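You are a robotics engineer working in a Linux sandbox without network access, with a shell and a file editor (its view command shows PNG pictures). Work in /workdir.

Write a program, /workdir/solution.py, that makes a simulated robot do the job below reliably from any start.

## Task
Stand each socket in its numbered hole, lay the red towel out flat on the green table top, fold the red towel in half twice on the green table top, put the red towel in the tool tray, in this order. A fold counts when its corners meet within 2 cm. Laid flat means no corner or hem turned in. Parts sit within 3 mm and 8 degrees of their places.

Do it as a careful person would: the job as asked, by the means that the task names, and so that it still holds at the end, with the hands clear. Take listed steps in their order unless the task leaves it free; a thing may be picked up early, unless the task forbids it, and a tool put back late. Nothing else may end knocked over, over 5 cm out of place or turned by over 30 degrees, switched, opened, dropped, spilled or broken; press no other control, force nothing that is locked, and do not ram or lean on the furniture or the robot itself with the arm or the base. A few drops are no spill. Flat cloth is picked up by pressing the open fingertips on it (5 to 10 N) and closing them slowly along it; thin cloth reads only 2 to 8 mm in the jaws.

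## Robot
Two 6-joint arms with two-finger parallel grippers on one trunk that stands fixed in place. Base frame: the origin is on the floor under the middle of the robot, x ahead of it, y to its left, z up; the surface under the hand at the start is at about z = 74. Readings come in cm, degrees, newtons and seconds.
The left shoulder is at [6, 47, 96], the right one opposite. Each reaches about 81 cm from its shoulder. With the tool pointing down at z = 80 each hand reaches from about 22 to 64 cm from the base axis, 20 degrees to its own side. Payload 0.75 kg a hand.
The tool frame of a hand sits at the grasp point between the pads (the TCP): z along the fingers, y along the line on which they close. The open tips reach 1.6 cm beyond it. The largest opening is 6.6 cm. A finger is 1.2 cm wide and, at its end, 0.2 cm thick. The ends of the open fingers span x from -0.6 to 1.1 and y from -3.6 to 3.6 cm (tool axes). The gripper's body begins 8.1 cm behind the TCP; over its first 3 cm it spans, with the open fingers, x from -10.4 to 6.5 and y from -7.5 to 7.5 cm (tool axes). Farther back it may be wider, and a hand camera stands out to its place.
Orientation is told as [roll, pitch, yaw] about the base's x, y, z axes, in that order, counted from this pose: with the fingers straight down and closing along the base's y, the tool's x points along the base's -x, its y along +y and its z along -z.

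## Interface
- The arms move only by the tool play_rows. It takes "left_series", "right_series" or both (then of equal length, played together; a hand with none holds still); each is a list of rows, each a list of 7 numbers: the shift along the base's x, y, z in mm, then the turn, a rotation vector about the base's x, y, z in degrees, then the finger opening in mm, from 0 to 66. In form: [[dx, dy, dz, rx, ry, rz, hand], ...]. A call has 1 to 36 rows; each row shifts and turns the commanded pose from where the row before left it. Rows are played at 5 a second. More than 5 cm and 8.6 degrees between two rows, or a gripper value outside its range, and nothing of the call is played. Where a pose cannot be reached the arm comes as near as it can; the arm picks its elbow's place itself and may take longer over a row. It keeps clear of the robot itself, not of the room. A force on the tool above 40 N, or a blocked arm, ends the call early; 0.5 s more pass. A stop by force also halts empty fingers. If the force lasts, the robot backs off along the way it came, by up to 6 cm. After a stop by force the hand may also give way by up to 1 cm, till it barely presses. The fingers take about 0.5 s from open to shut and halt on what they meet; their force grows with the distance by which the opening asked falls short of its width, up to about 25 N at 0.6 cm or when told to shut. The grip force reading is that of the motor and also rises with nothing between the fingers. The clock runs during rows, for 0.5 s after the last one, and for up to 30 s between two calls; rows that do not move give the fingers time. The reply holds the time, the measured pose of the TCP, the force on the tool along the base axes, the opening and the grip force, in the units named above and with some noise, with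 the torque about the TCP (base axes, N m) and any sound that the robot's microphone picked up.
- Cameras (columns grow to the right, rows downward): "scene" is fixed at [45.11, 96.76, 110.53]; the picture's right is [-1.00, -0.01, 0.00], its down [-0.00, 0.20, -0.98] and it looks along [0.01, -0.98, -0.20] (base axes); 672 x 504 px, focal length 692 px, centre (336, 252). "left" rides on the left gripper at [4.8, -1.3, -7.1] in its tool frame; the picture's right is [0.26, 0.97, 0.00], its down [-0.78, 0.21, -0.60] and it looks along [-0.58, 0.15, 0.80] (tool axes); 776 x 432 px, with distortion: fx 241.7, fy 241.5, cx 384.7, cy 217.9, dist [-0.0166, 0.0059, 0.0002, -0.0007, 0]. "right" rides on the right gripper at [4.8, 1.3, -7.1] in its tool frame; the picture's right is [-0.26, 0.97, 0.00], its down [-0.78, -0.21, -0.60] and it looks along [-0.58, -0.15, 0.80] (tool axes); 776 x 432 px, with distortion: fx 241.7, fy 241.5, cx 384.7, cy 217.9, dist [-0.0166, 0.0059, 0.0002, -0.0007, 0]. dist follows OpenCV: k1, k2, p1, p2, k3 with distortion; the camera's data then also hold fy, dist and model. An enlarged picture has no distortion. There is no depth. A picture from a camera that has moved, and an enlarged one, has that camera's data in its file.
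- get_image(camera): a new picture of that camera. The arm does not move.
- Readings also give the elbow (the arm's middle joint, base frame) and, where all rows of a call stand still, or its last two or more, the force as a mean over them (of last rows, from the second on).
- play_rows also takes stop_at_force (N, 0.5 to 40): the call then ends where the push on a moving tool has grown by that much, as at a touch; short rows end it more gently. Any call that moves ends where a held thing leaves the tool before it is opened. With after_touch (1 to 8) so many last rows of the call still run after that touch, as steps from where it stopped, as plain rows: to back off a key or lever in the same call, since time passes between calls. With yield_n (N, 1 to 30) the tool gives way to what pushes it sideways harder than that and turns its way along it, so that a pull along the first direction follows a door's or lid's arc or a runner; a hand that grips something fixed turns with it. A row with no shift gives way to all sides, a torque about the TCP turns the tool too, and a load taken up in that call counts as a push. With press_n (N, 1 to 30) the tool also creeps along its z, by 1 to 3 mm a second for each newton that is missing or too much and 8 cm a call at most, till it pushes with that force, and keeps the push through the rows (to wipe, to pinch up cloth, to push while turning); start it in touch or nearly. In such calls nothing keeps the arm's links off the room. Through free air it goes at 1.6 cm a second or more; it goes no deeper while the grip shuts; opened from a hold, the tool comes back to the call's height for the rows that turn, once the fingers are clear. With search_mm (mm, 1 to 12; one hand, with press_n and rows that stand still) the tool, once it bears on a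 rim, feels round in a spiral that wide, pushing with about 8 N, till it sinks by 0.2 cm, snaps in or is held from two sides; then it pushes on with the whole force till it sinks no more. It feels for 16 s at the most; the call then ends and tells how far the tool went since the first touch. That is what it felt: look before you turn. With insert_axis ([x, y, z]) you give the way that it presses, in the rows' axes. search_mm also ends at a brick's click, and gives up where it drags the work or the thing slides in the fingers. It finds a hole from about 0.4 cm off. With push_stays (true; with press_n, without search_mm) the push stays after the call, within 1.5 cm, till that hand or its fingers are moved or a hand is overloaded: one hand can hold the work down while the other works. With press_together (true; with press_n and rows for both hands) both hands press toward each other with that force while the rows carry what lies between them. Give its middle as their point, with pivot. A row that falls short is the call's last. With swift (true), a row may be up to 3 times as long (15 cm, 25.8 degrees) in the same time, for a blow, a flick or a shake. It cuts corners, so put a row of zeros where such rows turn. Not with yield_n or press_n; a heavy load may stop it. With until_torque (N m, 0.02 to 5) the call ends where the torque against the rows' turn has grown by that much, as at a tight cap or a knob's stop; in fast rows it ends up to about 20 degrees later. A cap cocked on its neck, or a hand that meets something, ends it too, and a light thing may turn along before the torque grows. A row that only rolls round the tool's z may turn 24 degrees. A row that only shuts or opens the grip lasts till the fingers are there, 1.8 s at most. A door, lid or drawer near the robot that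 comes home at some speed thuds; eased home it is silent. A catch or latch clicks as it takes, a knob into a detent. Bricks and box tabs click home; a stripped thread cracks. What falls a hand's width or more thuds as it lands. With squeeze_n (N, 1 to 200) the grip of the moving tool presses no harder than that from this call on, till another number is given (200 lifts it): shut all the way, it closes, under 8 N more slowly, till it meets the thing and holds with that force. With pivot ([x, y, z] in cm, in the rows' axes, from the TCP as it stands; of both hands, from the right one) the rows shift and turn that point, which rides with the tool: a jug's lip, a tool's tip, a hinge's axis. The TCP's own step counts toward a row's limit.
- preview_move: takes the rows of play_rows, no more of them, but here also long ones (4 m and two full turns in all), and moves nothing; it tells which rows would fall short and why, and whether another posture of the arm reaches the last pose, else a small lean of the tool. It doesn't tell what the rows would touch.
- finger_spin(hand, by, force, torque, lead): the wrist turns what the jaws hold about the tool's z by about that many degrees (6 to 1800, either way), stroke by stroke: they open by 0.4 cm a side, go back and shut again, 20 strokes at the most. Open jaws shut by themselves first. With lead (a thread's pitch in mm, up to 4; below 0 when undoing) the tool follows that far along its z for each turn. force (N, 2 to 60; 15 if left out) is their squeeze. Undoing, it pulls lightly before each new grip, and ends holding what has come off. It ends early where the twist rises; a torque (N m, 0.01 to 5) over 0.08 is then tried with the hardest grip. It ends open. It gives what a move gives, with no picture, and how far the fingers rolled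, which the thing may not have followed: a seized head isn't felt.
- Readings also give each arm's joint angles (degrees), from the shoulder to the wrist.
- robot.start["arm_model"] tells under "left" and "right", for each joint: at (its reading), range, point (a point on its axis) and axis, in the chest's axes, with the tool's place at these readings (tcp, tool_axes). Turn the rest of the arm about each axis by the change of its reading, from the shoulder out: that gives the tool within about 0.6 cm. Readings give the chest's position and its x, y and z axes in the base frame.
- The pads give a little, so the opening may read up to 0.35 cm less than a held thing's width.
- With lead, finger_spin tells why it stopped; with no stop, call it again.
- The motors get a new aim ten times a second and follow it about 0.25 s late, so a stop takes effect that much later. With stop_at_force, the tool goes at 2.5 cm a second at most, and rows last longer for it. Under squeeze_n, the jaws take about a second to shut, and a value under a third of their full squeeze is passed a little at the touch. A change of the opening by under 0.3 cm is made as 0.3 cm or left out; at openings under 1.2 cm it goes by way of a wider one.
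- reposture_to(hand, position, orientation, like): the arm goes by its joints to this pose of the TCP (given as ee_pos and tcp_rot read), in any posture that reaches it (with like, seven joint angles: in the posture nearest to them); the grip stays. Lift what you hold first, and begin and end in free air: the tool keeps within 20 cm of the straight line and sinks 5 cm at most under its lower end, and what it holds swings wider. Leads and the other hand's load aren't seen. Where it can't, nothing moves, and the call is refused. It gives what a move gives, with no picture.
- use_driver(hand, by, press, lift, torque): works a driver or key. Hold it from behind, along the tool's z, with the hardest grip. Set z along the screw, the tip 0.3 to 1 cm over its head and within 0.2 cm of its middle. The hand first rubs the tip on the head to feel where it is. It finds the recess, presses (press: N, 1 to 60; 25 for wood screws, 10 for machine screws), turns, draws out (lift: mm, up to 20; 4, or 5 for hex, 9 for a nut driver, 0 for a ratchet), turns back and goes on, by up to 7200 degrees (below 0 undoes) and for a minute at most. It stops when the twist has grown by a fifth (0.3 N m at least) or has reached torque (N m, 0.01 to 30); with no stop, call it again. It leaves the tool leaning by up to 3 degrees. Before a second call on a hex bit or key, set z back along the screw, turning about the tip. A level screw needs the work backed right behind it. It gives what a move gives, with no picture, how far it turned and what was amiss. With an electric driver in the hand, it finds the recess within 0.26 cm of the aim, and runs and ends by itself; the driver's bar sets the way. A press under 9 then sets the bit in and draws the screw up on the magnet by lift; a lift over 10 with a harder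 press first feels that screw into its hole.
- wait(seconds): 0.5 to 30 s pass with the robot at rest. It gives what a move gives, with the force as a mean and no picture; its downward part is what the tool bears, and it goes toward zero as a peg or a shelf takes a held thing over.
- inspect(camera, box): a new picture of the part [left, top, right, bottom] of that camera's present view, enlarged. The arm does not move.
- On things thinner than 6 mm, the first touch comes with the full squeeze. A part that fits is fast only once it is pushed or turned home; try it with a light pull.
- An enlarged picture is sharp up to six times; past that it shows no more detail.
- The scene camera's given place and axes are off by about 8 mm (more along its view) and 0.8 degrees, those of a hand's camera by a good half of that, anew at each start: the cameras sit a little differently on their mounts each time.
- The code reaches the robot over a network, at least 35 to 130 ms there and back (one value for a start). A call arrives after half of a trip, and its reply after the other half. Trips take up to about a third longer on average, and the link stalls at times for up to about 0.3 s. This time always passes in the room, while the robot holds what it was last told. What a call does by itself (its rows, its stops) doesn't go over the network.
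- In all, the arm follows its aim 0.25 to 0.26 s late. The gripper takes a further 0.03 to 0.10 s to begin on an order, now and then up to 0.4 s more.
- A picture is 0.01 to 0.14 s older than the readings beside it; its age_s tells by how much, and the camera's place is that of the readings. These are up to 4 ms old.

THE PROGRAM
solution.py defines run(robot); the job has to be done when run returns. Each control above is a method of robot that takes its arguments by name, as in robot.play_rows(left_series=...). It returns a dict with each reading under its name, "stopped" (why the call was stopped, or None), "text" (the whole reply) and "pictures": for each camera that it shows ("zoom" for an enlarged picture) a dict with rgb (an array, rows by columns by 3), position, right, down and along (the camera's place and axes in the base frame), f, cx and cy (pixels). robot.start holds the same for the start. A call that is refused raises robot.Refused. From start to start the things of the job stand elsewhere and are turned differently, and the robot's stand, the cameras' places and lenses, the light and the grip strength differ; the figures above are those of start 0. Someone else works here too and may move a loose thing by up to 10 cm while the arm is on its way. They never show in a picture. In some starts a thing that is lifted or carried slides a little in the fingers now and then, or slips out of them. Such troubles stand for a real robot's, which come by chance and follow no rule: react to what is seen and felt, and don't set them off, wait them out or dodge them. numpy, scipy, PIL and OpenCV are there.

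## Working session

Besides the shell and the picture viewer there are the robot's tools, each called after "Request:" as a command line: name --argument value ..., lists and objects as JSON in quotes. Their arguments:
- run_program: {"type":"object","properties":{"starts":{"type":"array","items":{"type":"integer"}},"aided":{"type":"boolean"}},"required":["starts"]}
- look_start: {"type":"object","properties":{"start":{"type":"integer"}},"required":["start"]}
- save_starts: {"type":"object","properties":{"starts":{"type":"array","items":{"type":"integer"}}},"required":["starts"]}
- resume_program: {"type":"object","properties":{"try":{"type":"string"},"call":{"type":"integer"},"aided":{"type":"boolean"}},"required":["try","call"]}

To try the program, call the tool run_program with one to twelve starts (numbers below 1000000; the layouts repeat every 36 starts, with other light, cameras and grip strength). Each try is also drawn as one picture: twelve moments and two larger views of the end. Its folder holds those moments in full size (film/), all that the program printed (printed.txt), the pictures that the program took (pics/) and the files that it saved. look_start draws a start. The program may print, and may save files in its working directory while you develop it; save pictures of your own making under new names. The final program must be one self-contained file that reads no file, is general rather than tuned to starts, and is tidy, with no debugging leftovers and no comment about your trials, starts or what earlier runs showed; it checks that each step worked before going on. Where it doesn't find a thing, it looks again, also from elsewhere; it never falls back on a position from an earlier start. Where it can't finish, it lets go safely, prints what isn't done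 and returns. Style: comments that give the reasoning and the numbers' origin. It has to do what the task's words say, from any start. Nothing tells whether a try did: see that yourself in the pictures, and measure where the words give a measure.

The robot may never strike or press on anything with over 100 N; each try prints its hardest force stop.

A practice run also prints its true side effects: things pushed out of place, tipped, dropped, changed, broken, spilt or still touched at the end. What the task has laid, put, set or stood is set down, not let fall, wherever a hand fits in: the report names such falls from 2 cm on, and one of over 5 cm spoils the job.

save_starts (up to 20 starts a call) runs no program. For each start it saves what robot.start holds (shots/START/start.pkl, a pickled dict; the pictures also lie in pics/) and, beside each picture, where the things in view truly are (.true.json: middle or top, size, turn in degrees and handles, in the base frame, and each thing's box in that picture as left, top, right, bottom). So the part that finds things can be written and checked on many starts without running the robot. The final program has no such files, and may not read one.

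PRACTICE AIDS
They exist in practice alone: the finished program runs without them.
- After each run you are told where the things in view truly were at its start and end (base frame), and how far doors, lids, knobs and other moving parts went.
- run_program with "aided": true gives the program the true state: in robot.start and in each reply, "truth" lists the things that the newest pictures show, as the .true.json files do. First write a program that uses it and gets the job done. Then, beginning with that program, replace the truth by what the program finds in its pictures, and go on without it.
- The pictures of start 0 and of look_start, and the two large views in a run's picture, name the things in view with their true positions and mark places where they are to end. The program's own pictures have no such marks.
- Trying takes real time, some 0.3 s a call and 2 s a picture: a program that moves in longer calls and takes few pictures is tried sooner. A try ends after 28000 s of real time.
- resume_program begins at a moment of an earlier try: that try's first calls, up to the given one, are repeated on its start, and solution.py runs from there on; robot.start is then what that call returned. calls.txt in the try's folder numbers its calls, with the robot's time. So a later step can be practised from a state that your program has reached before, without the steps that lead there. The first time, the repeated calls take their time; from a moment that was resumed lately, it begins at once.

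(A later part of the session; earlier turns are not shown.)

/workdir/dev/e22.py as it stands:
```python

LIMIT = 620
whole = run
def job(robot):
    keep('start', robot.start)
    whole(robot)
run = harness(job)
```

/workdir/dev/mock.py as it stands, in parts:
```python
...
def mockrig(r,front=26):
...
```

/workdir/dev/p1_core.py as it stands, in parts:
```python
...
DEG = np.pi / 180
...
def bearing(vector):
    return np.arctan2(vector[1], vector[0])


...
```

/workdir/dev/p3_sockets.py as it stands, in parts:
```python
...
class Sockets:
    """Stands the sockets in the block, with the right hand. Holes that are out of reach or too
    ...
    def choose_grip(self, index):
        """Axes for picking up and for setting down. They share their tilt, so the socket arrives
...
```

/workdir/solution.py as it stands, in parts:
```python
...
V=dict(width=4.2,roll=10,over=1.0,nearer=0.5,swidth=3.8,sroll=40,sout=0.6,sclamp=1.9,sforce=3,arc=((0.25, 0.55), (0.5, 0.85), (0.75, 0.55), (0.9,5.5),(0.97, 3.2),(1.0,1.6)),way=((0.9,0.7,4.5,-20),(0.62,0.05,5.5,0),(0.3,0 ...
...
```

```bash
cd /workdir/dev && cat > x10.py <<'E'
from mock import *
import p3_sockets, p2_vision, time
np.set_printoptions(precision=1,suppress=True,linewidth=200)
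p3_sockets.note=p2_vision.note=lambda *a:None
for p in sorted(glob.glob('/workdir/runs/028_*'))[:5]:
    r=Run(os.path.basename(p)); rig=mockrig(r)
    rig.wall,rig.front=[float(x) for x in [l for l in open(p+'/notes.txt') if '] wall' in l][0].split()[-2:]]
    cs=[k for k in sorted(r.V) if r.V[k].arm.name=='right'][:6]
    s=Sockets(rig,[r.V[k] for k in cs])
    if s.block is None: print(p,'no block'); continue
    t=time.time(); out=[]
    for i in s.standing:
        g=s.choose_grip(i); out.append(g and [int(bearing(a[:,2])/DEG) for a in g])
    print(p[-3:],out,round(time.time()-t,2))
E
python3 x10.py 2>&1 | tail; ./build.sh p1_core.py p2_vision.py p3_sockets.py p4_towel.py hooks.py p5_main.py e22.py; python3 -m pyflakes ../solution.py 2>&1 | head; cat p2_vision.py
```

```text
108 [[40, -10], [-50, 0], [29, 0], None, None] 0.12
109 [[-40, 10], [-40, 10], [50, 10], [-70, 0], [-29, 0]] 0.03
110 [[-29, 10], [70, 0], [-50, 0], [-50, 0], [-20, -20]] 0.02
111 [None, [59, 0], [50, 0], [-80, 0], [-20, 10]] 0.07
112 [[-50, 10], [59, 10], [-40, 10], [-59, 0], [50, 0]] 0.09
2426 lines
python3.13: No module named pyflakes
from p1_core import *  # dev


# ---------------------------------------------------------------------------- finding the hard things

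# The parts, measured in close pictures. Sockets and holes go from the 13 to the 27.
SOCKET_NAMES = (13, 17, 19, 22, 27)
SOCKET_WIDTHS = np.array([2.16, 2.42, 2.70, 3.08, 3.72])
SOCKET_HEIGHT, CHAMFER = 3.8, 0.1
BLOCK_SIZE, BLOCK_TOP, HOLE_DEPTH = np.array([24.0, 6.2]), TABLE + 2.6, 1.6
HOLES = np.array([[-9.78, 0.7], [-5.61, 0.7], [-1.15, 0.7], [3.61, 0.7], [8.86, 0.7]])
HOLE_WIDTHS = np.array([2.28, 2.55, 2.83, 3.19, 3.82])
TRAY_SIZE, TRAY_FLOOR, TRAY_RIM = np.array([28.5, 22.5]), TABLE + 0.4, TABLE + 2.2


# The part of the room that the hands can work in.
BENCH_LOW, BENCH_HIGH = (20, -70), (95, 45)


def placed(pose, points):
    """Points of a thing's own plan, put where the thing lies; its pose is (x, y, yaw)."""
    return pose[:2] + np.asarray(points, float) @ about_z(pose[2])[:2, :2].T


def own(pose, points):
    """The reverse of placed()."""
    return (np.asarray(points)[..., :2] - pose[:2]) @ about_z(pose[2])[:2, :2]


def beyond(pose, size, points):
    """How far points lie outside a rectangle; below zero inside it."""
    return (np.abs(own(pose, points)) - size / 2).max(-1)


def ring(radius, count=32):
    """Points round a circle, counterclockwise."""
    return radius * direction(np.arange(count) * 2 * np.pi / count).T


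def border(size, step=0.5):
    """Points round a rectangle, counterclockwise."""
    corners = np.array([[1, 1], [-1, 1], [-1, -1], [1, -1], [1, 1]]) * size / 2
    return np.concatenate([np.linspace(a, b, int(norm(b - a) / step), endpoint=False)
                           for a, b in zip(corners, corners[1:])])


def pieces(line, closed=True):
    """The short straight pieces of a line, each as its two ends."""
    return np.stack([line, np.roll(line, -1, 0)], 1)[:None if closed else -1]


def edge_profiles(view, image, outline, span):
    """Across each piece of an outline, from span pixels to its left to as many to its right: by
    how much the image falls (or, if it has colours, differs) within 2.5 pixels. Also gives the
    pieces' middles in the picture, their normals and the steps along these."""
    ends = view.pixels(outline)
    along = unit(ends[:, 1] - ends[:, 0])
    middles, normals = ends.mean(1), np.stack([-along[:, 1], along[:, 0]], -1)
    steps = np.arange(-span - 1.25, span + 1.3, 0.25)
    line = middles[:, None] + steps[:, None] * normals[:, None]
    profile = cv2.remap(image, line.astype(np.float32), None, cv2.INTER_CUBIC, borderValue=[np.nan] * 3)
    fall = np.nan_to_num(profile[:, :-10] - profile[:, 10:])
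    return fall if image.ndim == 2 else norm(fall), middles, normals, steps[5:-5]


def fit_outline(view, image, outline, start, spread, reach, least):
    """Lay a thing's outline(values) on the edges in a picture. Edges are sought within reach
    pixels, and count if the image falls by least there. spread tells how far each value may be
    expected from its start. Gives the values, and which pieces lie on an edge."""
    values, spread = np.array(start, float), np.array(spread, float)
    for span in (reach, max(reach / 2, 2), 2, 2):
        fall, middles, normals, steps = edge_profiles(view, image, outline(values), span)
        # The middle of the steepest stretch is steadier than its single steepest point.
        near = np.abs(steps - steps[fall.argmax(1), None]) <= 1.5
        share = near * np.maximum(fall - 0.7 * fall.max(1, keepdims=True), 0)
        goal = (middles * normals).sum(1) + share @ steps / (share.sum(1) + 1e-9)
        seen = (fall.max(1) > least) & (np.abs(steps[fall.argmax(1)]) < span - 0.1)

        def misses(trial):
            return (view.pixels(outline(trial)).mean(1) * normals).sum(1) - goal

        for scale in (span / 2, span / 4 + 0.2, 0.6):
            miss = misses(values)
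            slopes = np.array([(misses(values + step) - miss) / 1e-3 for step in np.diag(1e-3 * spread)])
            weight = seen / (1 + (miss / scale) ** 2)
            values = values - spread * np.linalg.solve((slopes * weight) @ slopes.T + np.eye(len(values)),
                                                       slopes @ (weight * miss) + (values - start) / spread)
    return values, seen & (np.abs(misses(values)) < 1.0)


# Points round one finger, from its inner face outward, with 3 mm to spare (tool axes).
FINGER = np.array([[-0.8, -0.25, 1.9], [1.0, -0.25, 1.9], [1.0, 0.7, 1.9], [-0.8, 0.7, 1.9], [2.2, 3.5, -2.5],
                   [-2.5, -0.3, -8.0], [2.0, -0.3, -8.0], [3.2, 5.0, -6.0], [-2.5, 5.0, -8.0]])


def unhidden(view):
    """The pixels of a view that its own fingers leave free."""
    place, axes = view.arm.forward(view.read + view.arm.errors[:6])
    camera, camera_axes = view.pose()
    free = np.ones(view.rgb.shape[:2], np.uint8)
    for side in (-1, 1):
        points = place + ((FINGER + [0, view.opening / 2, 0]) * [1, side, 1]) @ axes.T
        # The fingers begin beside the lens; what lies there is drawn as if a cm in front of it.
        points += np.outer(np.maximum(1 - (points - camera) @ camera_axes[:, 2], 0), camera_axes[:, 2])
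        cv2.fillConvexPoly(free, cv2.convexHull(view.pixels(points).astype(np.int32)), 0)
    return free > 0


def smooth_colours(view):
    return cv2.GaussianBlur((view.rgb * view.arm.balance / 255).astype(np.float32), (0, 0), 0.6)


def warmth(view):
    """Red less blue: high on wood and on the tray, about zero on the table, on steel and in holes."""
    colours = smooth_colours(view)
    return colours[..., 0] - colours[..., 2]


def wood_or_tray(view):
    """Wood (hue 29 to 36) and tray (39 to 50) are both far more saturated than the walls (0.3)."""
    hue, saturation, _ = view.colours()
    warm = warmth(view) * ((hue > 18) & (hue < 62) & (saturation > 0.42))
    # The holes are wood as well, but not half as bright as the top beside them.
    return (warm > 0.05) & (warm > 0.5 * cv2.dilate(cv2.blur(warm, (3, 3)), disc(14)))


def best_match(plan, image, pattern, radius, yaws):
    """The pose at which pattern(own points) agrees best with a plan view, and that score."""
    count = int(radius / plan.cell)
    grid = plan.cell * np.stack(np.mgrid[-count:count + 1, -count:count + 1], -1)
    best = (-np.inf, None)
    for yaw in yaws:
        kernel = pattern(own(np.array([0, 0, yaw]), grid)).astype(np.float32)
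        score = cv2.filter2D(image.astype(np.float32), -1, kernel, borderType=cv2.BORDER_CONSTANT)
        if score.max() > best[0]:
            best = score.max(), np.r_[plan.place(np.unravel_index(score.argmax(), score.shape)), yaw]
    return best[1], best[0]


def block_points(block, points):
    """Points of the block's top in space. Its pose goes on with the top's height and slopes as a
    picture shows them: they take up what the calibration has left of the camera's errors."""
    return at_height(placed(block, points), 0) + UP * (block[3] + points @ block[4:])[..., None]


def refine_block(view, block, empty, reach=0.8):
    """The block's pose from its edges, and how many cm of them agree with it: none, unless some
    of a rim does. The edges are the top's, the rims of the empty holes, and the feet of the near sides."""
    camera, edge = view.pose()[0], pieces(border(BLOCK_SIZE))
    a, b = edge[:, 1] - edge[:, 0], own(block, camera) - edge[:, 0]
    feet = edge[a[:, 0] * b[:, 1] - a[:, 1] * b[:, 0] < 0]
    lines = np.concatenate([feet, edge] + [pieces(HOLES[i] + ring(HOLE_WIDTHS[i] / 2)[::-1]) for i in empty])
    below = (np.arange(len(lines)) < len(feet))[:, None, None] * (BLOCK_TOP - TABLE) * UP
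    pixels = reach * view.focal[0] / norm(at_height(block[:2], BLOCK_TOP) - camera)
    block, good = fit_outline(view, warmth(view), lambda pose: block_points(pose, lines) - below,
                              np.r_[block[:4], 0, 0], (1, 1, 0.1, 0.1, 0.003, 0.003),
                              min(pixels, 14), 0.035)
    lengths = good * norm(lines[:, 1] - lines[:, 0])
    return block, lengths.sum() * (lengths[len(feet) + len(edge):].sum() > 1.2)


def find_block(views, empty, last=None):
    """The block: a strip of wood with a row of holes, with no wood or tray beside it.
    Its last known pose is one more guess to be checked against the pictures."""
    plan = Plan(BENCH_LOW, BENCH_HIGH, 0.3)
    wood = np.max([view.from_above(plan, BLOCK_TOP, wood_or_tray(view).astype(np.float32))
                   * view.sees(plan, BLOCK_TOP, 2.6) for view in views], axis=0)

    def pattern(points):
        outside = beyond(np.zeros(3), BLOCK_SIZE, points)
        holes = [norm(points - hole) < width / 2 for hole, width in zip(HOLES, HOLE_WIDTHS)]
        top = (outside < 0) & ~np.any(holes, 0)
        bare = 0.5 * ((outside > 0) & (outside < 1.5)) + sum(holes[i] for i in empty)
        return top / top.sum() - 1.3 * bare / bare.sum()

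    rough, _ = best_match(plan, wood, pattern, 14.5, np.arange(0, 360, 5) * DEG)
    # The strip may be matched end for end, or one hole along, if fingers hide an end: edges decide.
    guesses = [np.r_[placed(rough, [shift, 0]), rough[2] + half, BLOCK_TOP]
               for shift in (0, -4.6, 4.6) for half in (0, np.pi)] + ([] if last is None else [last])
    block, length = max((refine_block(view, guess, empty) for view in views for guess in guesses),
                        key=lambda fit: fit[1])
    note('find_block', block, length)  # dev
    return block if length > 34 + 5 * len(empty) else None


def socket_outline(foot, axis, width, camera, hidden):
    """What a camera sees of a socket's outline: the top rim, both flanks and the foot's near half,
    unless a hole hides so much of its height."""
    to_camera = camera - foot
    near = unit(to_camera - (to_camera @ axis) * axis)
    across = np.cross(axis, near)
    flank = np.arccos(min(width / 2 / (to_camera @ near), 1))

    def points(angles, heights, radius=width / 2):
        angles, heights = np.broadcast_arrays(angles, heights)
        return (foot + radius * (np.outer(np.cos(angles), near) + np.outer(np.sin(angles), across))
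                + np.outer(heights, axis))

    front, low = np.linspace(-flank, flank, 19), np.linspace(hidden + 0.2, 2.4, 11)
    lines = [points(np.linspace(0.8, 2 * np.pi - 0.8, 25), SOCKET_HEIGHT, width / 2 - CHAMFER),
             points(front / 2, SOCKET_HEIGHT, width / 2 - CHAMFER)[::2], points(front, SOCKET_HEIGHT - CHAMFER)[::2],
             points(flank, low), points(-flank, low)] + ([] if hidden else [points(front, CHAMFER)])
    return np.concatenate([pieces(line, closed=False) for line in lines])


def refine_socket(view, foot, axis, width, spread, hidden=0):
    """A socket near the fingers, from a guess: its foot, its axis and the share of its outline
    that was found. spread: how far it may be off along x, y and z, and turned in the jaws."""
    camera, image = view.pose()[0], smooth_colours(view)
    jaws = view.arm.forward(view.read + view.arm.errors[:6])[1][:, 1]

    def moved(values):
        turned = turn(jaws * values[3]) @ axis
        return foot + values[:3] + 0.8 * SOCKET_HEIGHT * (axis - turned), turned

    def outline(values):
        return socket_outline(*moved(values), width, camera, hidden)

    def score(values):
        # The root keeps a few strong edges of other things from outweighing the whole outline.
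        return np.sqrt(edge_profiles(view, image, outline(values), 0)[0]).mean() - 0.002 * ((values / spread) ** 2).sum()

    values, trials = np.zeros(4), np.random.default_rng(0).normal(size=(250, 4))
    for scale in (1.0, 0.4, 0.15):
        values = max([values, *(values + scale * trials * spread)], key=score)
    values, good = fit_outline(view, image, outline, values, spread, 2, 0.04)
    return *moved(values), good.mean()


def find_tray(views):
    """The tray's pose: the one large yellow patch."""
    plan = Plan(BENCH_LOW, BENCH_HIGH, 0.3)
    votes = 0
    for view in views:
        hue, saturation, value = view.colours()
        yellow = (hue > 36) & (hue < 62) & (saturation > 0.55) & (value > 0.08)
        votes += view.from_above(plan, TRAY_RIM, np.float32(yellow) - view.green()) * view.sees(plan, TRAY_RIM, 2.0)

    def pattern(points):
        outside = beyond(np.zeros(3), TRAY_SIZE, points)
        return ((outside < 0) * 2.0 - (outside < 2)) / (outside < 0).sum()

    tray, score = best_match(plan, np.clip(votes, -1, 1), pattern, 21, np.arange(0, 180, 3) * DEG)
    note('find_tray', tray, score)  # dev
    return tray if score > 0.5 else None


def find_wall(views):
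    """The y at which the green top ends on the right, where a wall stands."""
    plan = Plan((30, -80), (80, -30), 0.25)
    green = np.max([view.from_above(plan, TABLE, np.uint8(view.green() & (view.colours()[1] > 0.22)))
                    * view.sees(plan, TABLE, 2.0) for view in views], axis=0)
    green = cv2.morphologyEx(green, cv2.MORPH_OPEN, disc(3))
    # Things hide the edge in places, but never show green beyond it.
    return plan.place([0, np.percentile(green.argmax(1)[green.any(1)], 15)])[1]


def find_front(views):
    """The x at which the green top begins, in front of the robot."""
    plan = Plan((15, -25), (45, 25), 0.25)
    green = np.max([view.from_above(plan, TABLE, np.uint8(view.green() & (view.colours()[1] > 0.22) & unhidden(view)))
                    * view.sees(plan, TABLE, 2.0) for view in views], axis=0)
    green = cv2.morphologyEx(green, cv2.MORPH_OPEN, disc(3))
    return plan.place([np.percentile(green.argmax(0)[green.any(0)], 8), 0])[0]


def find_red(views, plan):
    """The points of a plan that the red towel covers or hides."""
    return plan.points[np.any([view.from_above(plan, TABLE + 1, np.uint8(view.red())) * view.sees(plan, TABLE, 2.0)
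                               for view in views], axis=0)]


def socket_tops(view, top):
    """Tops of standing sockets at this height, as (x, y, width). Their sides mirror what they stand
    on, but their tops mirror the ceiling: each is a colourless disc with colour all round."""
    camera = view.pose()[0]
    plan = Plan.around(camera, min(1.8 * (camera[2] - top), 35), 0.08)
    red, green, blue = np.moveaxis(smooth_colours(view), -1, 0)
    colour = np.maximum(red - blue, 2.2 * (green - red))        # 0.6 of the brightness on the table, 0.8 on the tray
    # The second term in the divisor keeps the noise of black pixels from counting as colour.
    tint = colour / (view.colours()[2] + 0.25 * cv2.dilate(cv2.blur(colour, (5, 5)), disc(20)) + 0.01)
    plain = cv2.morphologyEx(view.from_above(plan, top, np.uint8(tint < 0.38)), cv2.MORPH_OPEN, disc(1))
    count, labels, stats, _ = cv2.connectedComponentsWithStats(plain)
    found = []
    for label in range(1, count):
        if not 1.2 < stats[label, cv2.CC_STAT_AREA] * plan.cell ** 2 < 15:
            continue
        hull = cv2.convexHull(np.argwhere(labels == label))
        centre, radius = cv2.minEnclosingCircle(hull)
        if cv2.contourArea(hull) < 0.6 * np.pi * radius ** 2:
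            continue
        guess = np.r_[plan.place(centre), 2 * np.sqrt(cv2.contourArea(hull) / np.pi) * plan.cell]
        circle, good = fit_outline(view, -tint, lambda c: at_height(pieces(c[:2] + ring(c[2] / 2)), top),
                                   guess, (0.5, 0.5, 0.5), 4, 0.15)
        if good.mean() > 0.6 and 1.6 < circle[2] < 4.2:
            found.append(circle)
    return found


def find_sockets(views, allowed):
    """The sockets that stand where allowed(place) says that they may, as (x, y, width)."""
    groups = []
    for view in views:
        for circle in socket_tops(view, TRAY_FLOOR + SOCKET_HEIGHT):
            if allowed(circle[:2]):
                group = next((group for group in groups if norm(group[0][:2] - circle[:2]) < 1.2), None)
                groups.append([circle]) if group is None else group.append(circle)
    return [np.median(group, axis=0) for group in groups]


def find_lying(views, width, allowed):
    """The place of a socket on its side: an oblong that is grey or black, as its upper half mirrors
    ceiling and arm. Table and tray keep their colours even in shadow."""
    plan, level, seen, plain = Plan(BENCH_LOW, (85, -5), 0.2), TRAY_FLOOR + width / 2, 0.2, 0
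    for view in views:
        red, green, blue = np.moveaxis(cv2.GaussianBlur(smooth_colours(view), (0, 0), 1.2), -1, 0)
        cloth = cv2.dilate(cv2.morphologyEx(np.uint8(view.red()), cv2.MORPH_CLOSE, disc(15)), disc(4))
        grey = (red > 0.88 * green) & (red - blue < 0.55 * red + 0.025) & (cloth == 0)
        free = view.from_above(plan, level, np.uint8(unhidden(view))) * view.sees(plan, level, 1.3)
        seen, plain = seen + free, plain + free * view.from_above(plan, level, np.uint8(grey))
    plain = plain / seen * allowed(plan.points)

    def pattern(points):
        outside = beyond(np.zeros(3), np.array([SOCKET_HEIGHT, 0.7 * width]), points)
        inside, around = outside < 0, (outside > 0.3) & (outside < 1.3)
        return inside / inside.sum() - around / around.sum()

    lying, score = best_match(plan, plain, pattern, 4, np.arange(0, 180, 6) * DEG)
    note('find_lying', lying, score)  # dev
    return lying[:2] if score > 0.55 else None


def lying_yaw(view, centre, width):
    """The direction of a lying socket's axis: what it mirrors is drawn out in streaks along it."""
    plan = Plan.around(centre, 2, 0.05)
    light = cv2.GaussianBlur(np.log(view.from_above(plan, centre[2] + width / 3).sum(2) + 15.0), (0, 0), 3)
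    slope = (np.gradient(light, axis=0) + 1j * np.gradient(light, axis=1))[norm(plan.points - centre[:2]) < 0.45 * width]
    return np.angle(np.sum(slope ** 2 / (np.abs(slope) + 1e-6))) / 2 + np.pi / 2


def shows_hexagon(view, top, width):
    """Whether the hole in a socket's upper end is the hexagon; the other end has a round one. The
    hexagon's corners make the brightness round the hole rise and fall six times, by 8% or more."""
    circles = top[:2] + np.linspace(0.25, 0.44, 12)[:, None, None] * width * ring(1.0, 48)
    pixels = view.pixels(at_height(circles, top[2])).astype(np.float32)
    light = np.log(cv2.remap(view.rgb.sum(2).astype(np.float32), pixels, None, cv2.INTER_LINEAR) + 20)
    note('waves', np.abs(np.fft.rfft(light.mean(0)))[:10] / 24)  # dev
    return abs(np.fft.rfft(light.mean(0))[6]) / 24 > 0.055
```

Request:
run_program --starts '[120,121,122,123,124,125,126,127,128,129,130,131]' --aided true

```text
start 120: the program ran to its end; ended at 827 s after 516 calls; force stops 0; side effects: none; picture: runs/036_start120/film.png
truly, at the start (base frame, cm): socket block middle [71.5, -37.3, 75.3], turned -97.0 degrees; thirteen millimetre socket middle [48.5, -54.5, 76.3], turned -94.0 degrees; seventeen millimetre socket middle [39.0, -38.4, 76.3], turned -94.0 degrees; nineteen millimetre socket middle [44.0, -46.7, 76.3], turned -94.0 degrees; twenty-two millimetre socket middle [38.0, -53.9, 76.3], turned -94.0 degrees; twenty-seven millimetre socket middle [49.4, -39.6, 76.3], turned -94.0 degrees; red towel middle [45.3, -16.0, 75.8], its own corners [[42.0, -15.8, 74.1], [40.5, -27.1, 77.6], [47.6, -26.2, 74.1], [54.5, -3.7, 74.1]], 29% lying open; green table top top [60.0, 7.7, 74.0], turned 90.0 degrees; tray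 top [43.9, -47.2, 74.4], turned -94.0 degrees; tool tray middle [43.9, -47.2, 75.1], turned -94.0 degrees
truly, at the end (base frame, cm): socket block middle [71.1, -37.2, 75.3], turned -98.0 degrees; thirteen millimetre socket middle [73.2, -27.6, 76.9], turned -25.0 degrees; seventeen millimetre socket middle [72.6, -31.8, 76.9], turned -44.0 degrees; nineteen millimetre socket middle [72.0, -36.1, 76.9], turned -35.0 degrees; twenty-two millimetre socket middle [71.3, -40.8, 76.9], turned -24.0 degrees; twenty-seven millimetre socket middle [70.5, -46.1, 76.9], turned -104.0 degrees; red towel middle [46.1, 1.8, 74.2], its own corners [[26.7, 16.8, 74.2], [26.1, -12.3, 74.7], [65.2, -12.7, 74.6], [65.3, 16.1, 75.6]], 99% lying open; green table top top [60.0, 7.7, 74.0], turned 90.0 degrees; tray top [43.9, -47.2, 74.4], turned -94.0 degrees; tool tray middle [43.9, -47.2, 75.1], turned -94.0 degrees; folded blue t-shirt middle [45.9, 60.3, 76.9], turned -89.0 degrees; folded blue t-shirt middle [47.6, 60.8, 74.9], turned -91.0 degrees
Stopped: time. Not done: lay the towel out flat; fold the towel twice; put the towel in the tray.
calls 516 t 826.9 wall 2292

start 121: the program ran to its end; ended at 875 s after 546 calls; force stops 0; side effects: none; picture: runs/036_start121/film.png
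truly, at the start (base frame, cm): socket block middle [76.6, -41.0, 75.3], turned 9.0 degrees; thirteen millimetre socket middle [44.3, -53.6, 76.3], turned -88.0 degrees; seventeen millimetre socket middle [33.2, -38.5, 76.3], turned -88.0 degrees; nineteen millimetre socket middle [39.0, -46.3, 76.3], turned -88.0 degrees; twenty-two millimetre socket middle [33.8, -54.0, 76.3], turned -88.0 degrees; twenty-seven millimetre socket middle [43.8, -38.6, 76.3], turned -88.0 degrees; red towel middle [46.5, -21.3, 75.4], its own corners [[40.6, -19.1, 74.1], [40.0, -32.2, 77.6], [51.5, -35.0, 74.1], [58.9, -11.7, 74.1]], 38% lying open; green table top top [60.0, 7.7, 74.0], turned 90.0 degrees; tray top [39.0, -46.8, 74.4], turned -88.0 degrees; tool tray middle [39.0, -46.8, 75.1], turned -88.0 degrees
truly, at the end (base frame, cm): socket block middle [74.9, -42.2, 75.3], turned 6.0 degrees; thirteen millimetre socket middle [65.2, -42.5, 76.9], turned -39.0 degrees; seventeen millimetre socket middle [69.3, -42.0, 76.9], turned -170.0 degrees; nineteen millimetre socket middle [73.7, -41.6, 76.9], turned -39.0 degrees; twenty-two millimetre socket middle [78.4, -41.1, 76.9], turned -5.0 degrees; twenty-seven millimetre socket middle [83.7, -40.6, 76.9], turned -36.0 degrees; red towel middle [37.7, -45.4, 74.8], its own corners [[30.5, -35.5, 74.8], [30.0, -35.5, 75.1], [30.2, -37.4, 75.1], [30.8, -38.5, 75.1]], 27% lying open; green table top top [60.0, 7.7, 74.0], turned 90.0 degrees; tray top [39.0, -46.8, 74.4], turned -88.0 degrees; tool tray middle [39.0, -46.8, 75.1], turned -88.0 degrees; folded blue t-shirt middle [45.9, 60.3, 76.9], turned -89.0 degrees; folded blue t-shirt middle [47.6, 60.8, 74.9], turned -91.0 degrees
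Done: the sockets stand in their holes, and the towel lies folded in the tray.
calls 546 t 875.4 wall 2368

start 122: the program ran to its end; ended at 868 s after 562 calls; force stops 1, the hardest at 40 N; side effects: none; picture: runs/036_start122/film.png
truly, at the start (base frame, cm): socket block middle [74.7, -42.3, 75.3], turned 28.0 degrees; thirteen millimetre socket middle [44.6, -53.3, 76.3], turned -88.0 degrees; seventeen millimetre socket middle [33.6, -38.1, 76.3], turned -88.0 degrees; nineteen millimetre socket middle [39.4, -45.9, 76.3], turned -88.0 degrees; twenty-two millimetre socket middle [34.2, -53.6, 76.3], turned -88.0 degrees; twenty-seven millimetre socket middle [44.1, -38.3, 76.3], turned -88.0 degrees; red towel middle [47.7, -13.5, 75.6], its own corners [[43.2, -12.1, 74.1], [42.6, -24.8, 77.6], [50.8, -23.8, 74.1], [58.1, -3.5, 74.1]], 32% lying open; green table top top [60.0, 7.7, 74.0], turned 90.0 degrees; tray top [39.4, -46.4, 74.4], turned -88.0 degrees; tool tray middle [39.4, -46.4, 75.1], turned -88.0 degrees
truly, at the end (base frame, cm): socket block middle [73.3, -42.2, 75.3], turned 35.0 degrees; thirteen millimetre socket middle [65.0, -47.2, 76.9], turned -118.0 degrees; seventeen millimetre socket middle [68.3, -44.9, 76.9], turned -168.0 degrees; nineteen millimetre socket middle [72.0, -42.4, 76.9], turned -38.0 degrees; twenty-two millimetre socket middle [75.9, -39.6, 76.9], turned 8.0 degrees; twenty-seven millimetre socket middle [80.2, -36.6, 76.9], turned -41.0 degrees; red towel middle [45.1, 5.1, 75.3], its own corners [[37.9, 21.2, 74.1], [42.5, 11.5, 74.1], [35.6, -8.0, 74.1], [43.3, -1.3, 74.1]], 31% lying open; green table top top [60.0, 7.7, 74.0], turned 90.0 degrees; tray top [39.4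, -46.4, 74.4], turned -88.0 degrees; tool tray middle [39.4, -46.4, 75.1], turned -88.0 degrees; folded blue t-shirt middle [45.9, 60.3, 76.9], turned -89.0 degrees; folded blue t-shirt middle [47.6, 60.8, 74.9], turned -91.0 degrees
Stopped: time. Not done: lay the towel out flat; fold the towel twice; put the towel in the tray.
calls 562 t 868.2 wall 2660

start 123: the program ran to its end; ended at 808 s after 512 calls; force stops 0; side effects: none; picture: runs/036_start123/film.png
truly, at the start (base frame, cm): socket block middle [72.1, -38.0, 75.3], turned 86.0 degrees; thirteen millimetre socket middle [46.1, -53.9, 76.3], turned -92.0 degrees; seventeen millimetre socket middle [36.3, -38.0, 76.3], turned -92.0 degrees; nineteen millimetre socket middle [41.5, -46.2, 76.3], turned -92.0 degrees; twenty-two millimetre socket middle [35.6, -53.5, 76.3], turned -92.0 degrees; twenty-seven millimetre socket middle [46.8, -38.9, 76.3], turned -92.0 degrees; red towel middle [52.6, -19.6, 75.8], its own corners [[48.7, -20.4, 74.1], [46.7, -29.8, 77.6], [50.0, -29.6, 74.1], [65.7, -13.4, 74.1]], 30% lying open; green table top top [60.0, 7.7, 74.0], turned 90.0 degrees; tray top [41.4, -46.7, 74.4], turned -92.0 degrees; tool tray middle [41.4, -46.7, 75.1], turned -92.0 degrees
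truly, at the end (base frame, cm): socket block middle [71.7, -38.1, 75.3], turned 86.0 degrees; thirteen millimetre socket middle [70.4, -47.8, 76.9], turned -49.0 degrees; seventeen millimetre socket middle [70.6, -43.6, 76.9], turned -49.0 degrees; nineteen millimetre socket middle [71.0, -39.2, 76.9], turned -129.0 degrees; twenty-two millimetre socket middle [71.2, -34.5, 76.9], turned -12.0 degrees; twenty-seven millimetre socket middle [71.6, -29.2, 76.9], turned -133.0 degrees; red towel middle [43.6, 1.3, 74.2], its own corners [[56.2, 22.0, 74.4], [27.2, 17.7, 74.4], [30.3, -17.9, 74.1], [57.6, -14.5, 74.1]], 95% lying open; green table top top [60.0, 7.7, 74.0], turned 90.0 degrees; tray top [41.6, -47.4, 74.4], turned -92.0 degrees; tool tray middle [41.6, -47.4, 75.1], turned -92.0 degrees; folded blue t-shirt middle [45.9, 60.3, 76.9], turned -89.0 degrees; folded blue t-shirt middle [47.6, 60.8, 74.9], turned -91.0 degrees
Stopped: time. Not done: lay the towel out flat; fold the towel twice; put the towel in the tray.
calls 512 t 807.6 wall 2302

start 124: the program ran to its end; ended at 725 s after 469 calls; force stops 0; side effects: none; picture: runs/036_start124/film.png
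truly, at the start (base frame, cm): socket block middle [75.0, -50.1, 75.3], turned -178.0 degrees; thirteen millimetre socket middle [43.1, -55.2, 76.3], turned -91.0 degrees; seventeen millimetre socket middle [32.8, -39.6, 76.3], turned -91.0 degrees; nineteen millimetre socket middle [38.2, -47.6, 76.3], turned -91.0 degrees; twenty-two millimetre socket middle [32.6, -55.1, 76.3], turned -91.0 degrees; twenty-seven millimetre socket middle [43.3, -40.2, 76.3], turned -91.0 degrees; red towel middle [51.2, -15.2, 75.7], its own corners [[46.8, -16.0, 74.1], [44.7, -26.1, 77.6], [50.4, -23.3, 74.1], [60.2, -6.3, 74.1]], 28% lying open; green table top top [60.0, 7.7, 74.0], turned 90.0 degrees; tray top [38.2, -48.1, 74.4], turned -91.0 degrees; tool tray middle [38.2, -48.1, 75.1], turned -91.0 degrees
truly, at the end (base frame, cm): socket block middle [73.4, -50.2, 75.3], turned -178.0 degrees; thirteen millimetre socket middle [83.1, -50.6, 76.9], turned -29.0 degrees; seventeen millimetre socket middle [79.0, -50.7, 76.9], turned -167.0 degrees; nineteen millimetre socket middle [74.6, -50.8, 76.9], turned -41.0 degrees; twenty-two millimetre socket middle [69.8, -50.9, 76.9], turned -31.0 degrees; twenty-seven millimetre socket middle [64.6, -51.2, 76.9], turned -139.0 degrees; red towel middle [37.0, -47.4, 74.8], its own corners [[30.6, -37.6, 75.0], [30.2, -39.7, 75.9], [29.9, -37.9, 74.5], [29.5, -38.3, 74.5]], 26% lying open; green table top top [60.0, 7.7, 74.0], turned 90.0 degrees; tray top [38.2, -48.1, 74.4], turned -91.0 degrees; tool tray middle [38.2, -48.1, 75.1], turned -91.0 degrees; folded blue t-shirt middle [45.9, 60.3, 76.9], turned -89.0 degrees; folded blue t-shirt middle [47.6, 60.8, 74.9], turned -91.0 degrees
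Done: the sockets stand in their holes, and the towel lies folded in the tray.
calls 469 t 725.4 wall 2053

start 125: the program ran to its end; ended at 576 s after 393 calls; force stops 0; side effects: none; picture: runs/036_start125/film.png
truly, at the start (base frame, cm): socket block middle [77.7, -43.9, 75.3], turned 27.0 degrees; thirteen millimetre socket middle [45.5, -55.3, 76.3], turned -90.0 degrees; seventeen millimetre socket middle [35.0, -39.8, 76.3], turned -90.0 degrees; nineteen millimetre socket middle [40.5, -47.8, 76.3], turned -90.0 degrees; twenty-two millimetre socket middle [35.0, -55.3, 76.3], turned -90.0 degrees; twenty-seven millimetre socket middle [45.5, -40.3, 76.3], turned -90.0 degrees; red towel middle [50.3, -14.3, 75.7], its own corners [[45.7, -14.0, 74.1], [46.1, -26.3, 77.6], [56.5, -22.7, 74.1], [57.2, -2.6, 74.1]], 29% lying open; green table top top [60.0, 7.7, 74.0], turned 90.0 degrees; tray top [40.5, -48.3, 74.4], turned -90.0 degrees; tool tray middle [40.5, -48.3, 75.1], turned -90.0 degrees
truly, at the end (base frame, cm): socket block middle [75.5, -43.3, 75.3], turned 32.0 degrees; thirteen millimetre socket middle [66.9, -47.8, 76.9], turned -72.0 degrees; seventeen millimetre socket middle [70.5, -45.7, 76.9], turned -50.0 degrees; nineteen millimetre socket middle [74.2, -43.3, 76.9], turned -40.0 degrees; twenty-two millimetre socket middle [78.3, -40.7, 76.9], turned -29.0 degrees; twenty-seven millimetre socket middle [82.7, -38.0, 76.9], turned -119.0 degrees; red towel middle [39.9, -47.2, 74.7], its own corners [[33.6, -37.6, 75.3], [33.8, -38.2, 75.3], [33.6, -37.3, 74.5], [33.1, -37.2, 74.7]], 26% lying open; green table top top [60.0, 7.7, 74.0], turned 90.0 degrees; tray top [40.5, -48.3, 74.4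], turned -90.0 degrees; tool tray middle [40.5, -48.3, 75.1], turned -90.0 degrees; folded blue t-shirt middle [45.9, 60.3, 76.9], turned -89.0 degrees; folded blue t-shirt middle [47.6, 60.8, 74.9], turned -91.0 degrees
Done: the sockets stand in their holes, and the towel lies folded in the tray.
calls 393 t 575.4 wall 1367

start 126: the program ran to its end; ended at 603 s after 382 calls; force stops 0; side effects: none; picture: runs/036_start126/film.png
truly, at the start (base frame, cm): socket block middle [74.8, -36.4, 75.3], turned 146.0 degrees; thirteen millimetre socket middle [44.9, -55.5, 76.3], turned -92.0 degrees; seventeen millimetre socket middle [34.9, -39.7, 76.3], turned -92.0 degrees; nineteen millimetre socket middle [40.1, -47.9, 76.3], turned -92.0 degrees; twenty-two millimetre socket middle [34.4, -55.2, 76.3], turned -92.0 degrees; twenty-seven millimetre socket middle [45.4, -40.5, 76.3], turned -92.0 degrees; red towel middle [49.6, -22.7, 75.8], its own corners [[44.1, -19.0, 74.1], [38.8, -29.2, 75.4], [56.3, -28.1, 74.1], [60.0, -9.6, 74.1]], 32% lying open; green table top top [60.0, 7.7, 74.0], turned 90.0 degrees; tray top [40.1, -48.4, 74.4], turned -92.0 degrees; tool tray middle [40.1, -48.4, 75.1], turned -92.0 degrees
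truly, at the end (base frame, cm): socket block middle [74.4, -37.6, 75.3], turned 110.0 degrees; thirteen millimetre socket middle [76.9, -47.0, 76.9], turned -79.0 degrees; seventeen millimetre socket middle [75.5, -43.0, 76.9], turned -74.0 degrees; nineteen millimetre socket middle [74.2, -38.9, 76.9], turned -122.0 degrees; twenty-two millimetre socket middle [72.5, -34.4, 76.9], turned -96.0 degrees; twenty-seven millimetre socket middle [70.8, -29.4, 76.9], turned -145.0 degrees; red towel middle [39.8, -47.5, 74.7], its own corners [[33.3, -39.0, 74.8], [33.4, -39.2, 75.1], [32.9, -37.3, 74.5], [32.5, -37.2, 74.7]], 27% lying open; green table top top [60.0, 7.7, 74.0], turned 90.0 degrees; tray top [41.1, -48.4, 74.4], turned -93.0 degrees; tool tray middle [41.1, -48.4, 75.1], turned -93.0 degrees; folded blue t-shirt middle [45.9, 60.3, 76.9], turned -89.0 degrees; folded blue t-shirt middle [47.6, 60.8, 74.9], turned -91.0 degrees
Done: the sockets stand in their holes, and the towel lies folded in the tray.
calls 382 t 602.5 wall 1202

start 127: the program ran to its end; ended at 498 s after 320 calls; force stops 0; side effects: none; picture: runs/036_start127/film.png
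truly, at the start (base frame, cm): socket block middle [71.5, -43.7, 75.3], turned 35.0 degrees; thirteen millimetre socket middle [44.8, -55.3, 76.3], turned -89.0 degrees; seventeen millimetre socket middle [34.0, -40.0, 76.3], turned -89.0 degrees; nineteen millimetre socket middle [39.6, -47.9, 76.3], turned -89.0 degrees; twenty-two millimetre socket middle [34.3, -55.4, 76.3], turned -89.0 degrees; twenty-seven millimetre socket middle [44.5, -40.3, 76.3], turned -89.0 degrees; red towel middle [47.1, -14.5, 75.9], its own corners [[42.0, -13.1, 74.1], [43.6, -27.1, 77.5], [46.4, -25.2, 75.0], [53.2, -0.8, 76.3]], 25% lying open; green table top top [60.0, 7.7, 74.0], turned 90.0 degrees; tray top [39.6, -48.4, 74.4], turned -89.0 degrees; tool tray middle [39.6, -48.4, 75.1], turned -89.0 degrees
truly, at the end (base frame, cm): socket block middle [69.5, -44.8, 75.3], turned 34.0 degrees; thirteen millimetre socket middle [61.0, -49.6, 76.9], turned -48.0 degrees; seventeen millimetre socket middle [64.5, -47.4, 76.9], turned -40.0 degrees; nineteen millimetre socket middle [68.2, -44.9, 76.9], turned -40.0 degrees; twenty-two millimetre socket middle [72.2, -42.2, 76.9], turned 0.0 degrees; twenty-seven millimetre socket middle [76.4, -39.3, 76.9], turned -49.0 degrees; red towel middle [37.8, -47.9, 74.8], its own corners [[30.4, -39.2, 75.4], [30.5, -39.8, 75.3], [29.7, -39.4, 74.5], [29.5, -39.5, 74.6]], 27% lying open; green table top top [60.0, 7.7, 74.0], turned 90.0 degrees; tray top [39.6, -48.4, 74.4], turned -89.0 degrees; tool tray middle [39.6, -48.4, 75.1], turned -89.0 degrees; folded blue t-shirt middle [45.9, 60.3, 76.9], turned -89.0 degrees; folded blue t-shirt middle [47.6, 60.8, 74.9], turned -91.0 degrees
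Done: the sockets stand in their holes, and the towel lies folded in the tray.
calls 320 t 497.6 wall 1152

start 128: the program ran to its end; ended at 791 s after 509 calls; force stops 0; side effects: none; picture: runs/036_start128/film.png
truly, at the start (base frame, cm): socket block middle [68.0, -49.9, 75.3], turned -53.0 degrees; thirteen millimetre socket middle [36.4, -42.3, 76.3], turned 93.0 degrees; seventeen millimetre socket middle [47.8, -57.2, 76.3], turned 93.0 degrees; nineteen millimetre socket middle [41.8, -49.5, 76.3], turned 93.0 degrees; twenty-two millimetre socket middle [46.9, -41.7, 76.3], turned 93.0 degrees; twenty-seven millimetre socket middle [37.3, -57.3, 76.3], turned 93.0 degrees; red towel middle [45.8, -18.8, 75.4], its own corners [[41.2, -16.2, 74.1], [38.6, -28.5, 77.6], [49.0, -29.6, 74.1], [56.0, -8.1, 74.1]], 35% lying open; green table top top [60.0, 7.7, 74.0], turned 90.0 degrees; tray top [41.8, -49.0, 74.4], turned 93.0 degrees; tool tray middle [41.8, -49.0, 75.1], turned 93.0 degrees
truly, at the end (base frame, cm): socket block middle [67.8, -50.0, 75.3], turned -53.0 degrees; thirteen millimetre socket middle [62.6, -41.7, 76.9], turned 153.0 degrees; seventeen millimetre socket middle [65.1, -45.0, 76.9], turned 123.0 degrees; nineteen millimetre socket middle [67.7, -48.6, 76.9], turned 50.0 degrees; twenty-two millimetre socket middle [70.6, -52.5, 76.9], turned 112.0 degrees; twenty-seven millimetre socket middle [73.8, -56.6, 76.9], turned 175.0 degrees; red towel middle [35.3, -0.2, 75.0], its own corners [[31.2, 15.1, 74.4], [31.9, 18.3, 74.1], [38.0, -3.3, 74.1], [39.0, -1.3, 74.1]], 33% lying open; green table top top [60.0, 7.7, 74.0], turned 90.0 degrees; tray top [42.0, -49.9, 74.4], turned 94.0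 degrees; tool tray middle [42.0, -49.9, 75.1], turned 94.0 degrees; folded blue t-shirt middle [45.9, 60.3, 76.9], turned -89.0 degrees; folded blue t-shirt middle [47.6, 60.8, 74.9], turned -91.0 degrees
Stopped: time. Not done: lay the towel out flat; fold the towel twice; put the towel in the tray.
calls 509 t 790.6 wall 2245

start 129: the program ran to its end; ended at 925 s after 582 calls; force stops 0; side effects: none; picture: runs/036_start129/film.png
truly, at the start (base frame, cm): socket block middle [74.5, -46.3, 75.3], turned -56.0 degrees; thirteen millimetre socket middle [48.5, -53.9, 76.3], turned -88.0 degrees; seventeen millimetre socket middle [37.5, -38.7, 76.3], turned -88.0 degrees; nineteen millimetre socket middle [43.3, -46.5, 76.3], turned -88.0 degrees; twenty-two millimetre socket middle [38.0, -54.2, 76.3], turned -88.0 degrees; twenty-seven millimetre socket middle [48.0, -38.9, 76.3], turned -88.0 degrees; red towel middle [51.7, -19.0, 75.7], its own corners [[46.7, -18.4, 74.1], [47.8, -31.5, 77.6], [60.1, -30.1, 74.1], [58.4, -5.5, 74.1]], 31% lying open; green table top top [60.0, 7.7, 74.0], turned 90.0 degrees; tray top [43.3, -47.0, 74.4], turned -88.0 degrees; tool tray middle [43.3, -47.0, 75.1], turned -88.0 degrees
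truly, at the end (base frame, cm): socket block middle [71.7, -46.4, 75.3], turned -53.0 degrees; thirteen millimetre socket middle [66.4, -38.2, 76.9], turned -98.0 degrees; seventeen millimetre socket middle [68.9, -41.5, 76.9], turned -161.0 degrees; nineteen millimetre socket middle [71.6, -45.1, 76.9], turned -136.0 degrees; twenty-two millimetre socket middle [74.5, -48.8, 76.9], turned -27.0 degrees; twenty-seven millimetre socket middle [77.5, -53.0, 76.9], turned -146.0 degrees; red towel middle [37.0, 1.9, 74.4], its own corners [[30.7, 11.2, 75.4], [31.5, 10.4, 75.2], [31.0, 11.9, 74.1], [30.6, 11.5, 75.4]], 26% lying open; green table top top [60.0, 7.7, 74.0], turned 90.0 degrees; tray top [43.3, -47.2, 74.4], turned -88.0 degrees; tool tray middle [43.3, -47.2, 75.1], turned -88.0 degrees; folded blue t-shirt middle [45.9, 60.3, 76.9], turned -89.0 degrees; folded blue t-shirt middle [47.6, 60.8, 74.9], turned -91.0 degrees
Stopped: time. Not done: put the towel in the tray.
calls 582 t 924.6 wall 2565

start 130: the program ran to its end; ended at 629 s after 403 calls; force stops 0; side effects: none; picture: runs/036_start130/film.png
truly, at the start (base frame, cm): socket block middle [69.5, -37.4, 75.3], turned -101.0 degrees; thirteen millimetre socket middle [44.6, -53.4, 76.3], turned -90.0 degrees; seventeen millimetre socket middle [34.0, -37.9, 76.3], turned -90.0 degrees; nineteen millimetre socket middle [39.5, -45.9, 76.3], turned -90.0 degrees; twenty-two millimetre socket middle [34.1, -53.4, 76.3], turned -90.0 degrees; twenty-seven millimetre socket middle [44.5, -38.4, 76.3], turned -90.0 degrees; red towel middle [48.2, -17.2, 75.4], its own corners [[43.4, -15.9, 74.1], [41.5, -27.4, 77.6], [46.7, -28.0, 74.1], [63.3, -7.4,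 74.1]], 34% lying open; green table top top [60.0, 7.7, 74.0], turned 90.0 degrees; tray top [39.5, -46.4, 74.4], turned -90.0 degrees; tool tray middle [39.5, -46.4, 75.1], turned -90.0 degrees
truly, at the end (base frame, cm): socket block middle [69.2, -37.4, 75.3], turned -101.0 degrees; thirteen millimetre socket middle [71.9, -27.9, 76.9], turned -22.0 degrees; seventeen millimetre socket middle [71.0, -32.1, 76.9], turned -39.0 degrees; nineteen millimetre socket middle [70.2, -36.3, 76.9], turned -129.0 degrees; twenty-two millimetre socket middle [69.2, -41.1, 76.9], turned -9.0 degrees; twenty-seven millimetre socket middle [68.2, -46.2, 76.9], turned -71.0 degrees; red towel middle [38.1, -46.0, 74.8], its own corners [[31.0, -37.0, 75.0], [30.7, -37.0, 75.3], [31.1, -36.7, 75.3], [31.4, -37.4, 75.4]], 26% lying open; green table top top [60.0, 7.7, 74.0], turned 90.0 degrees; tray top [39.5, -46.4, 74.4], turned -90.0 degrees; tool tray middle [39.5, -46.4, 75.1], turned -90.0 degrees; folded blue t-shirt middle [45.9, 60.3, 76.9], turned -89.0 degrees; folded blue t-shirt middle [47.6, 60.8, 74.9], turned -91.0 degrees
Done: the sockets stand in their holes, and the towel lies folded in the tray.
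calls 403 t 629.1 wall 1588

start 131: the program ran to its end; ended at 457 s after 310 calls; force stops 0; side effects: none; picture: runs/036_start131/film.png
truly, at the start (base frame, cm): socket block middle [58.4, -51.8, 75.3], turned -81.0 degrees; thirteen millimetre socket middle [44.1, -54.0, 76.3], turned -89.0 degrees; seventeen millimetre socket middle [33.3, -38.7, 76.3], turned -89.0 degrees; nineteen millimetre socket middle [39.0, -46.6, 76.3], turned -89.0 degrees; twenty-two millimetre socket middle [33.6, -54.2, 76.3], turned -89.0 degrees; twenty-seven millimetre socket middle [43.8, -39.0, 76.3], turned -89.0 degrees; red towel middle [49.6, -16.8, 75.6], its own corners [[45.5, -17.1, 74.1], [45.3, -28.1, 77.6], [55.1, -27.3, 74.1], [55.7, -2.7, 74.1]], 31% lying open; green table top top [60.0, 7.7, 74.0], turned 90.0 degrees; tray top [39.0, -47.1, 74.4], turned -89.0 degrees; tool tray middle [39.0, -47.1, 75.1], turned -89.0 degrees
truly, at the end (base frame, cm): socket block middle [58.2, -50.5, 75.3], turned -80.0 degrees; thirteen millimetre socket middle [57.2, -40.8, 76.9], turned -31.0 degrees; seventeen millimetre socket middle [57.8, -44.8, 76.9], turned -168.0 degrees; nineteen millimetre socket middle [58.7, -49.2, 76.9], turned -41.0 degrees; twenty-two millimetre socket middle [59.6, -53.9, 76.9], turned -166.0 degrees; twenty-seven millimetre socket middle [60.6, -59.0, 76.9], turned -165.0 degrees; red towel middle [38.1, -46.1, 74.8], its own corners [[31.1, -38.0, 74.8], [31.2, -38.5, 75.4], [31.0, -36.0, 74.5], [30.9, -36.3, 74.7]], 27% lying open; green table top top [60.0, 7.7, 74.0], turned 90.0 degrees; tray top [39.0, -47.1, 74.4], turned -89.0 degrees; tool tray middle [39.0, -47.1, 75.1], turned -89.0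 degrees; folded blue t-shirt middle [45.9, 60.3, 76.9], turned -89.0 degrees; folded blue t-shirt middle [47.6, 60.8, 74.9], turned -91.0 degrees
Done: the sockets stand in their holes, and the towel lies folded in the tray.
calls 310 t 456.9 wall 1064
```

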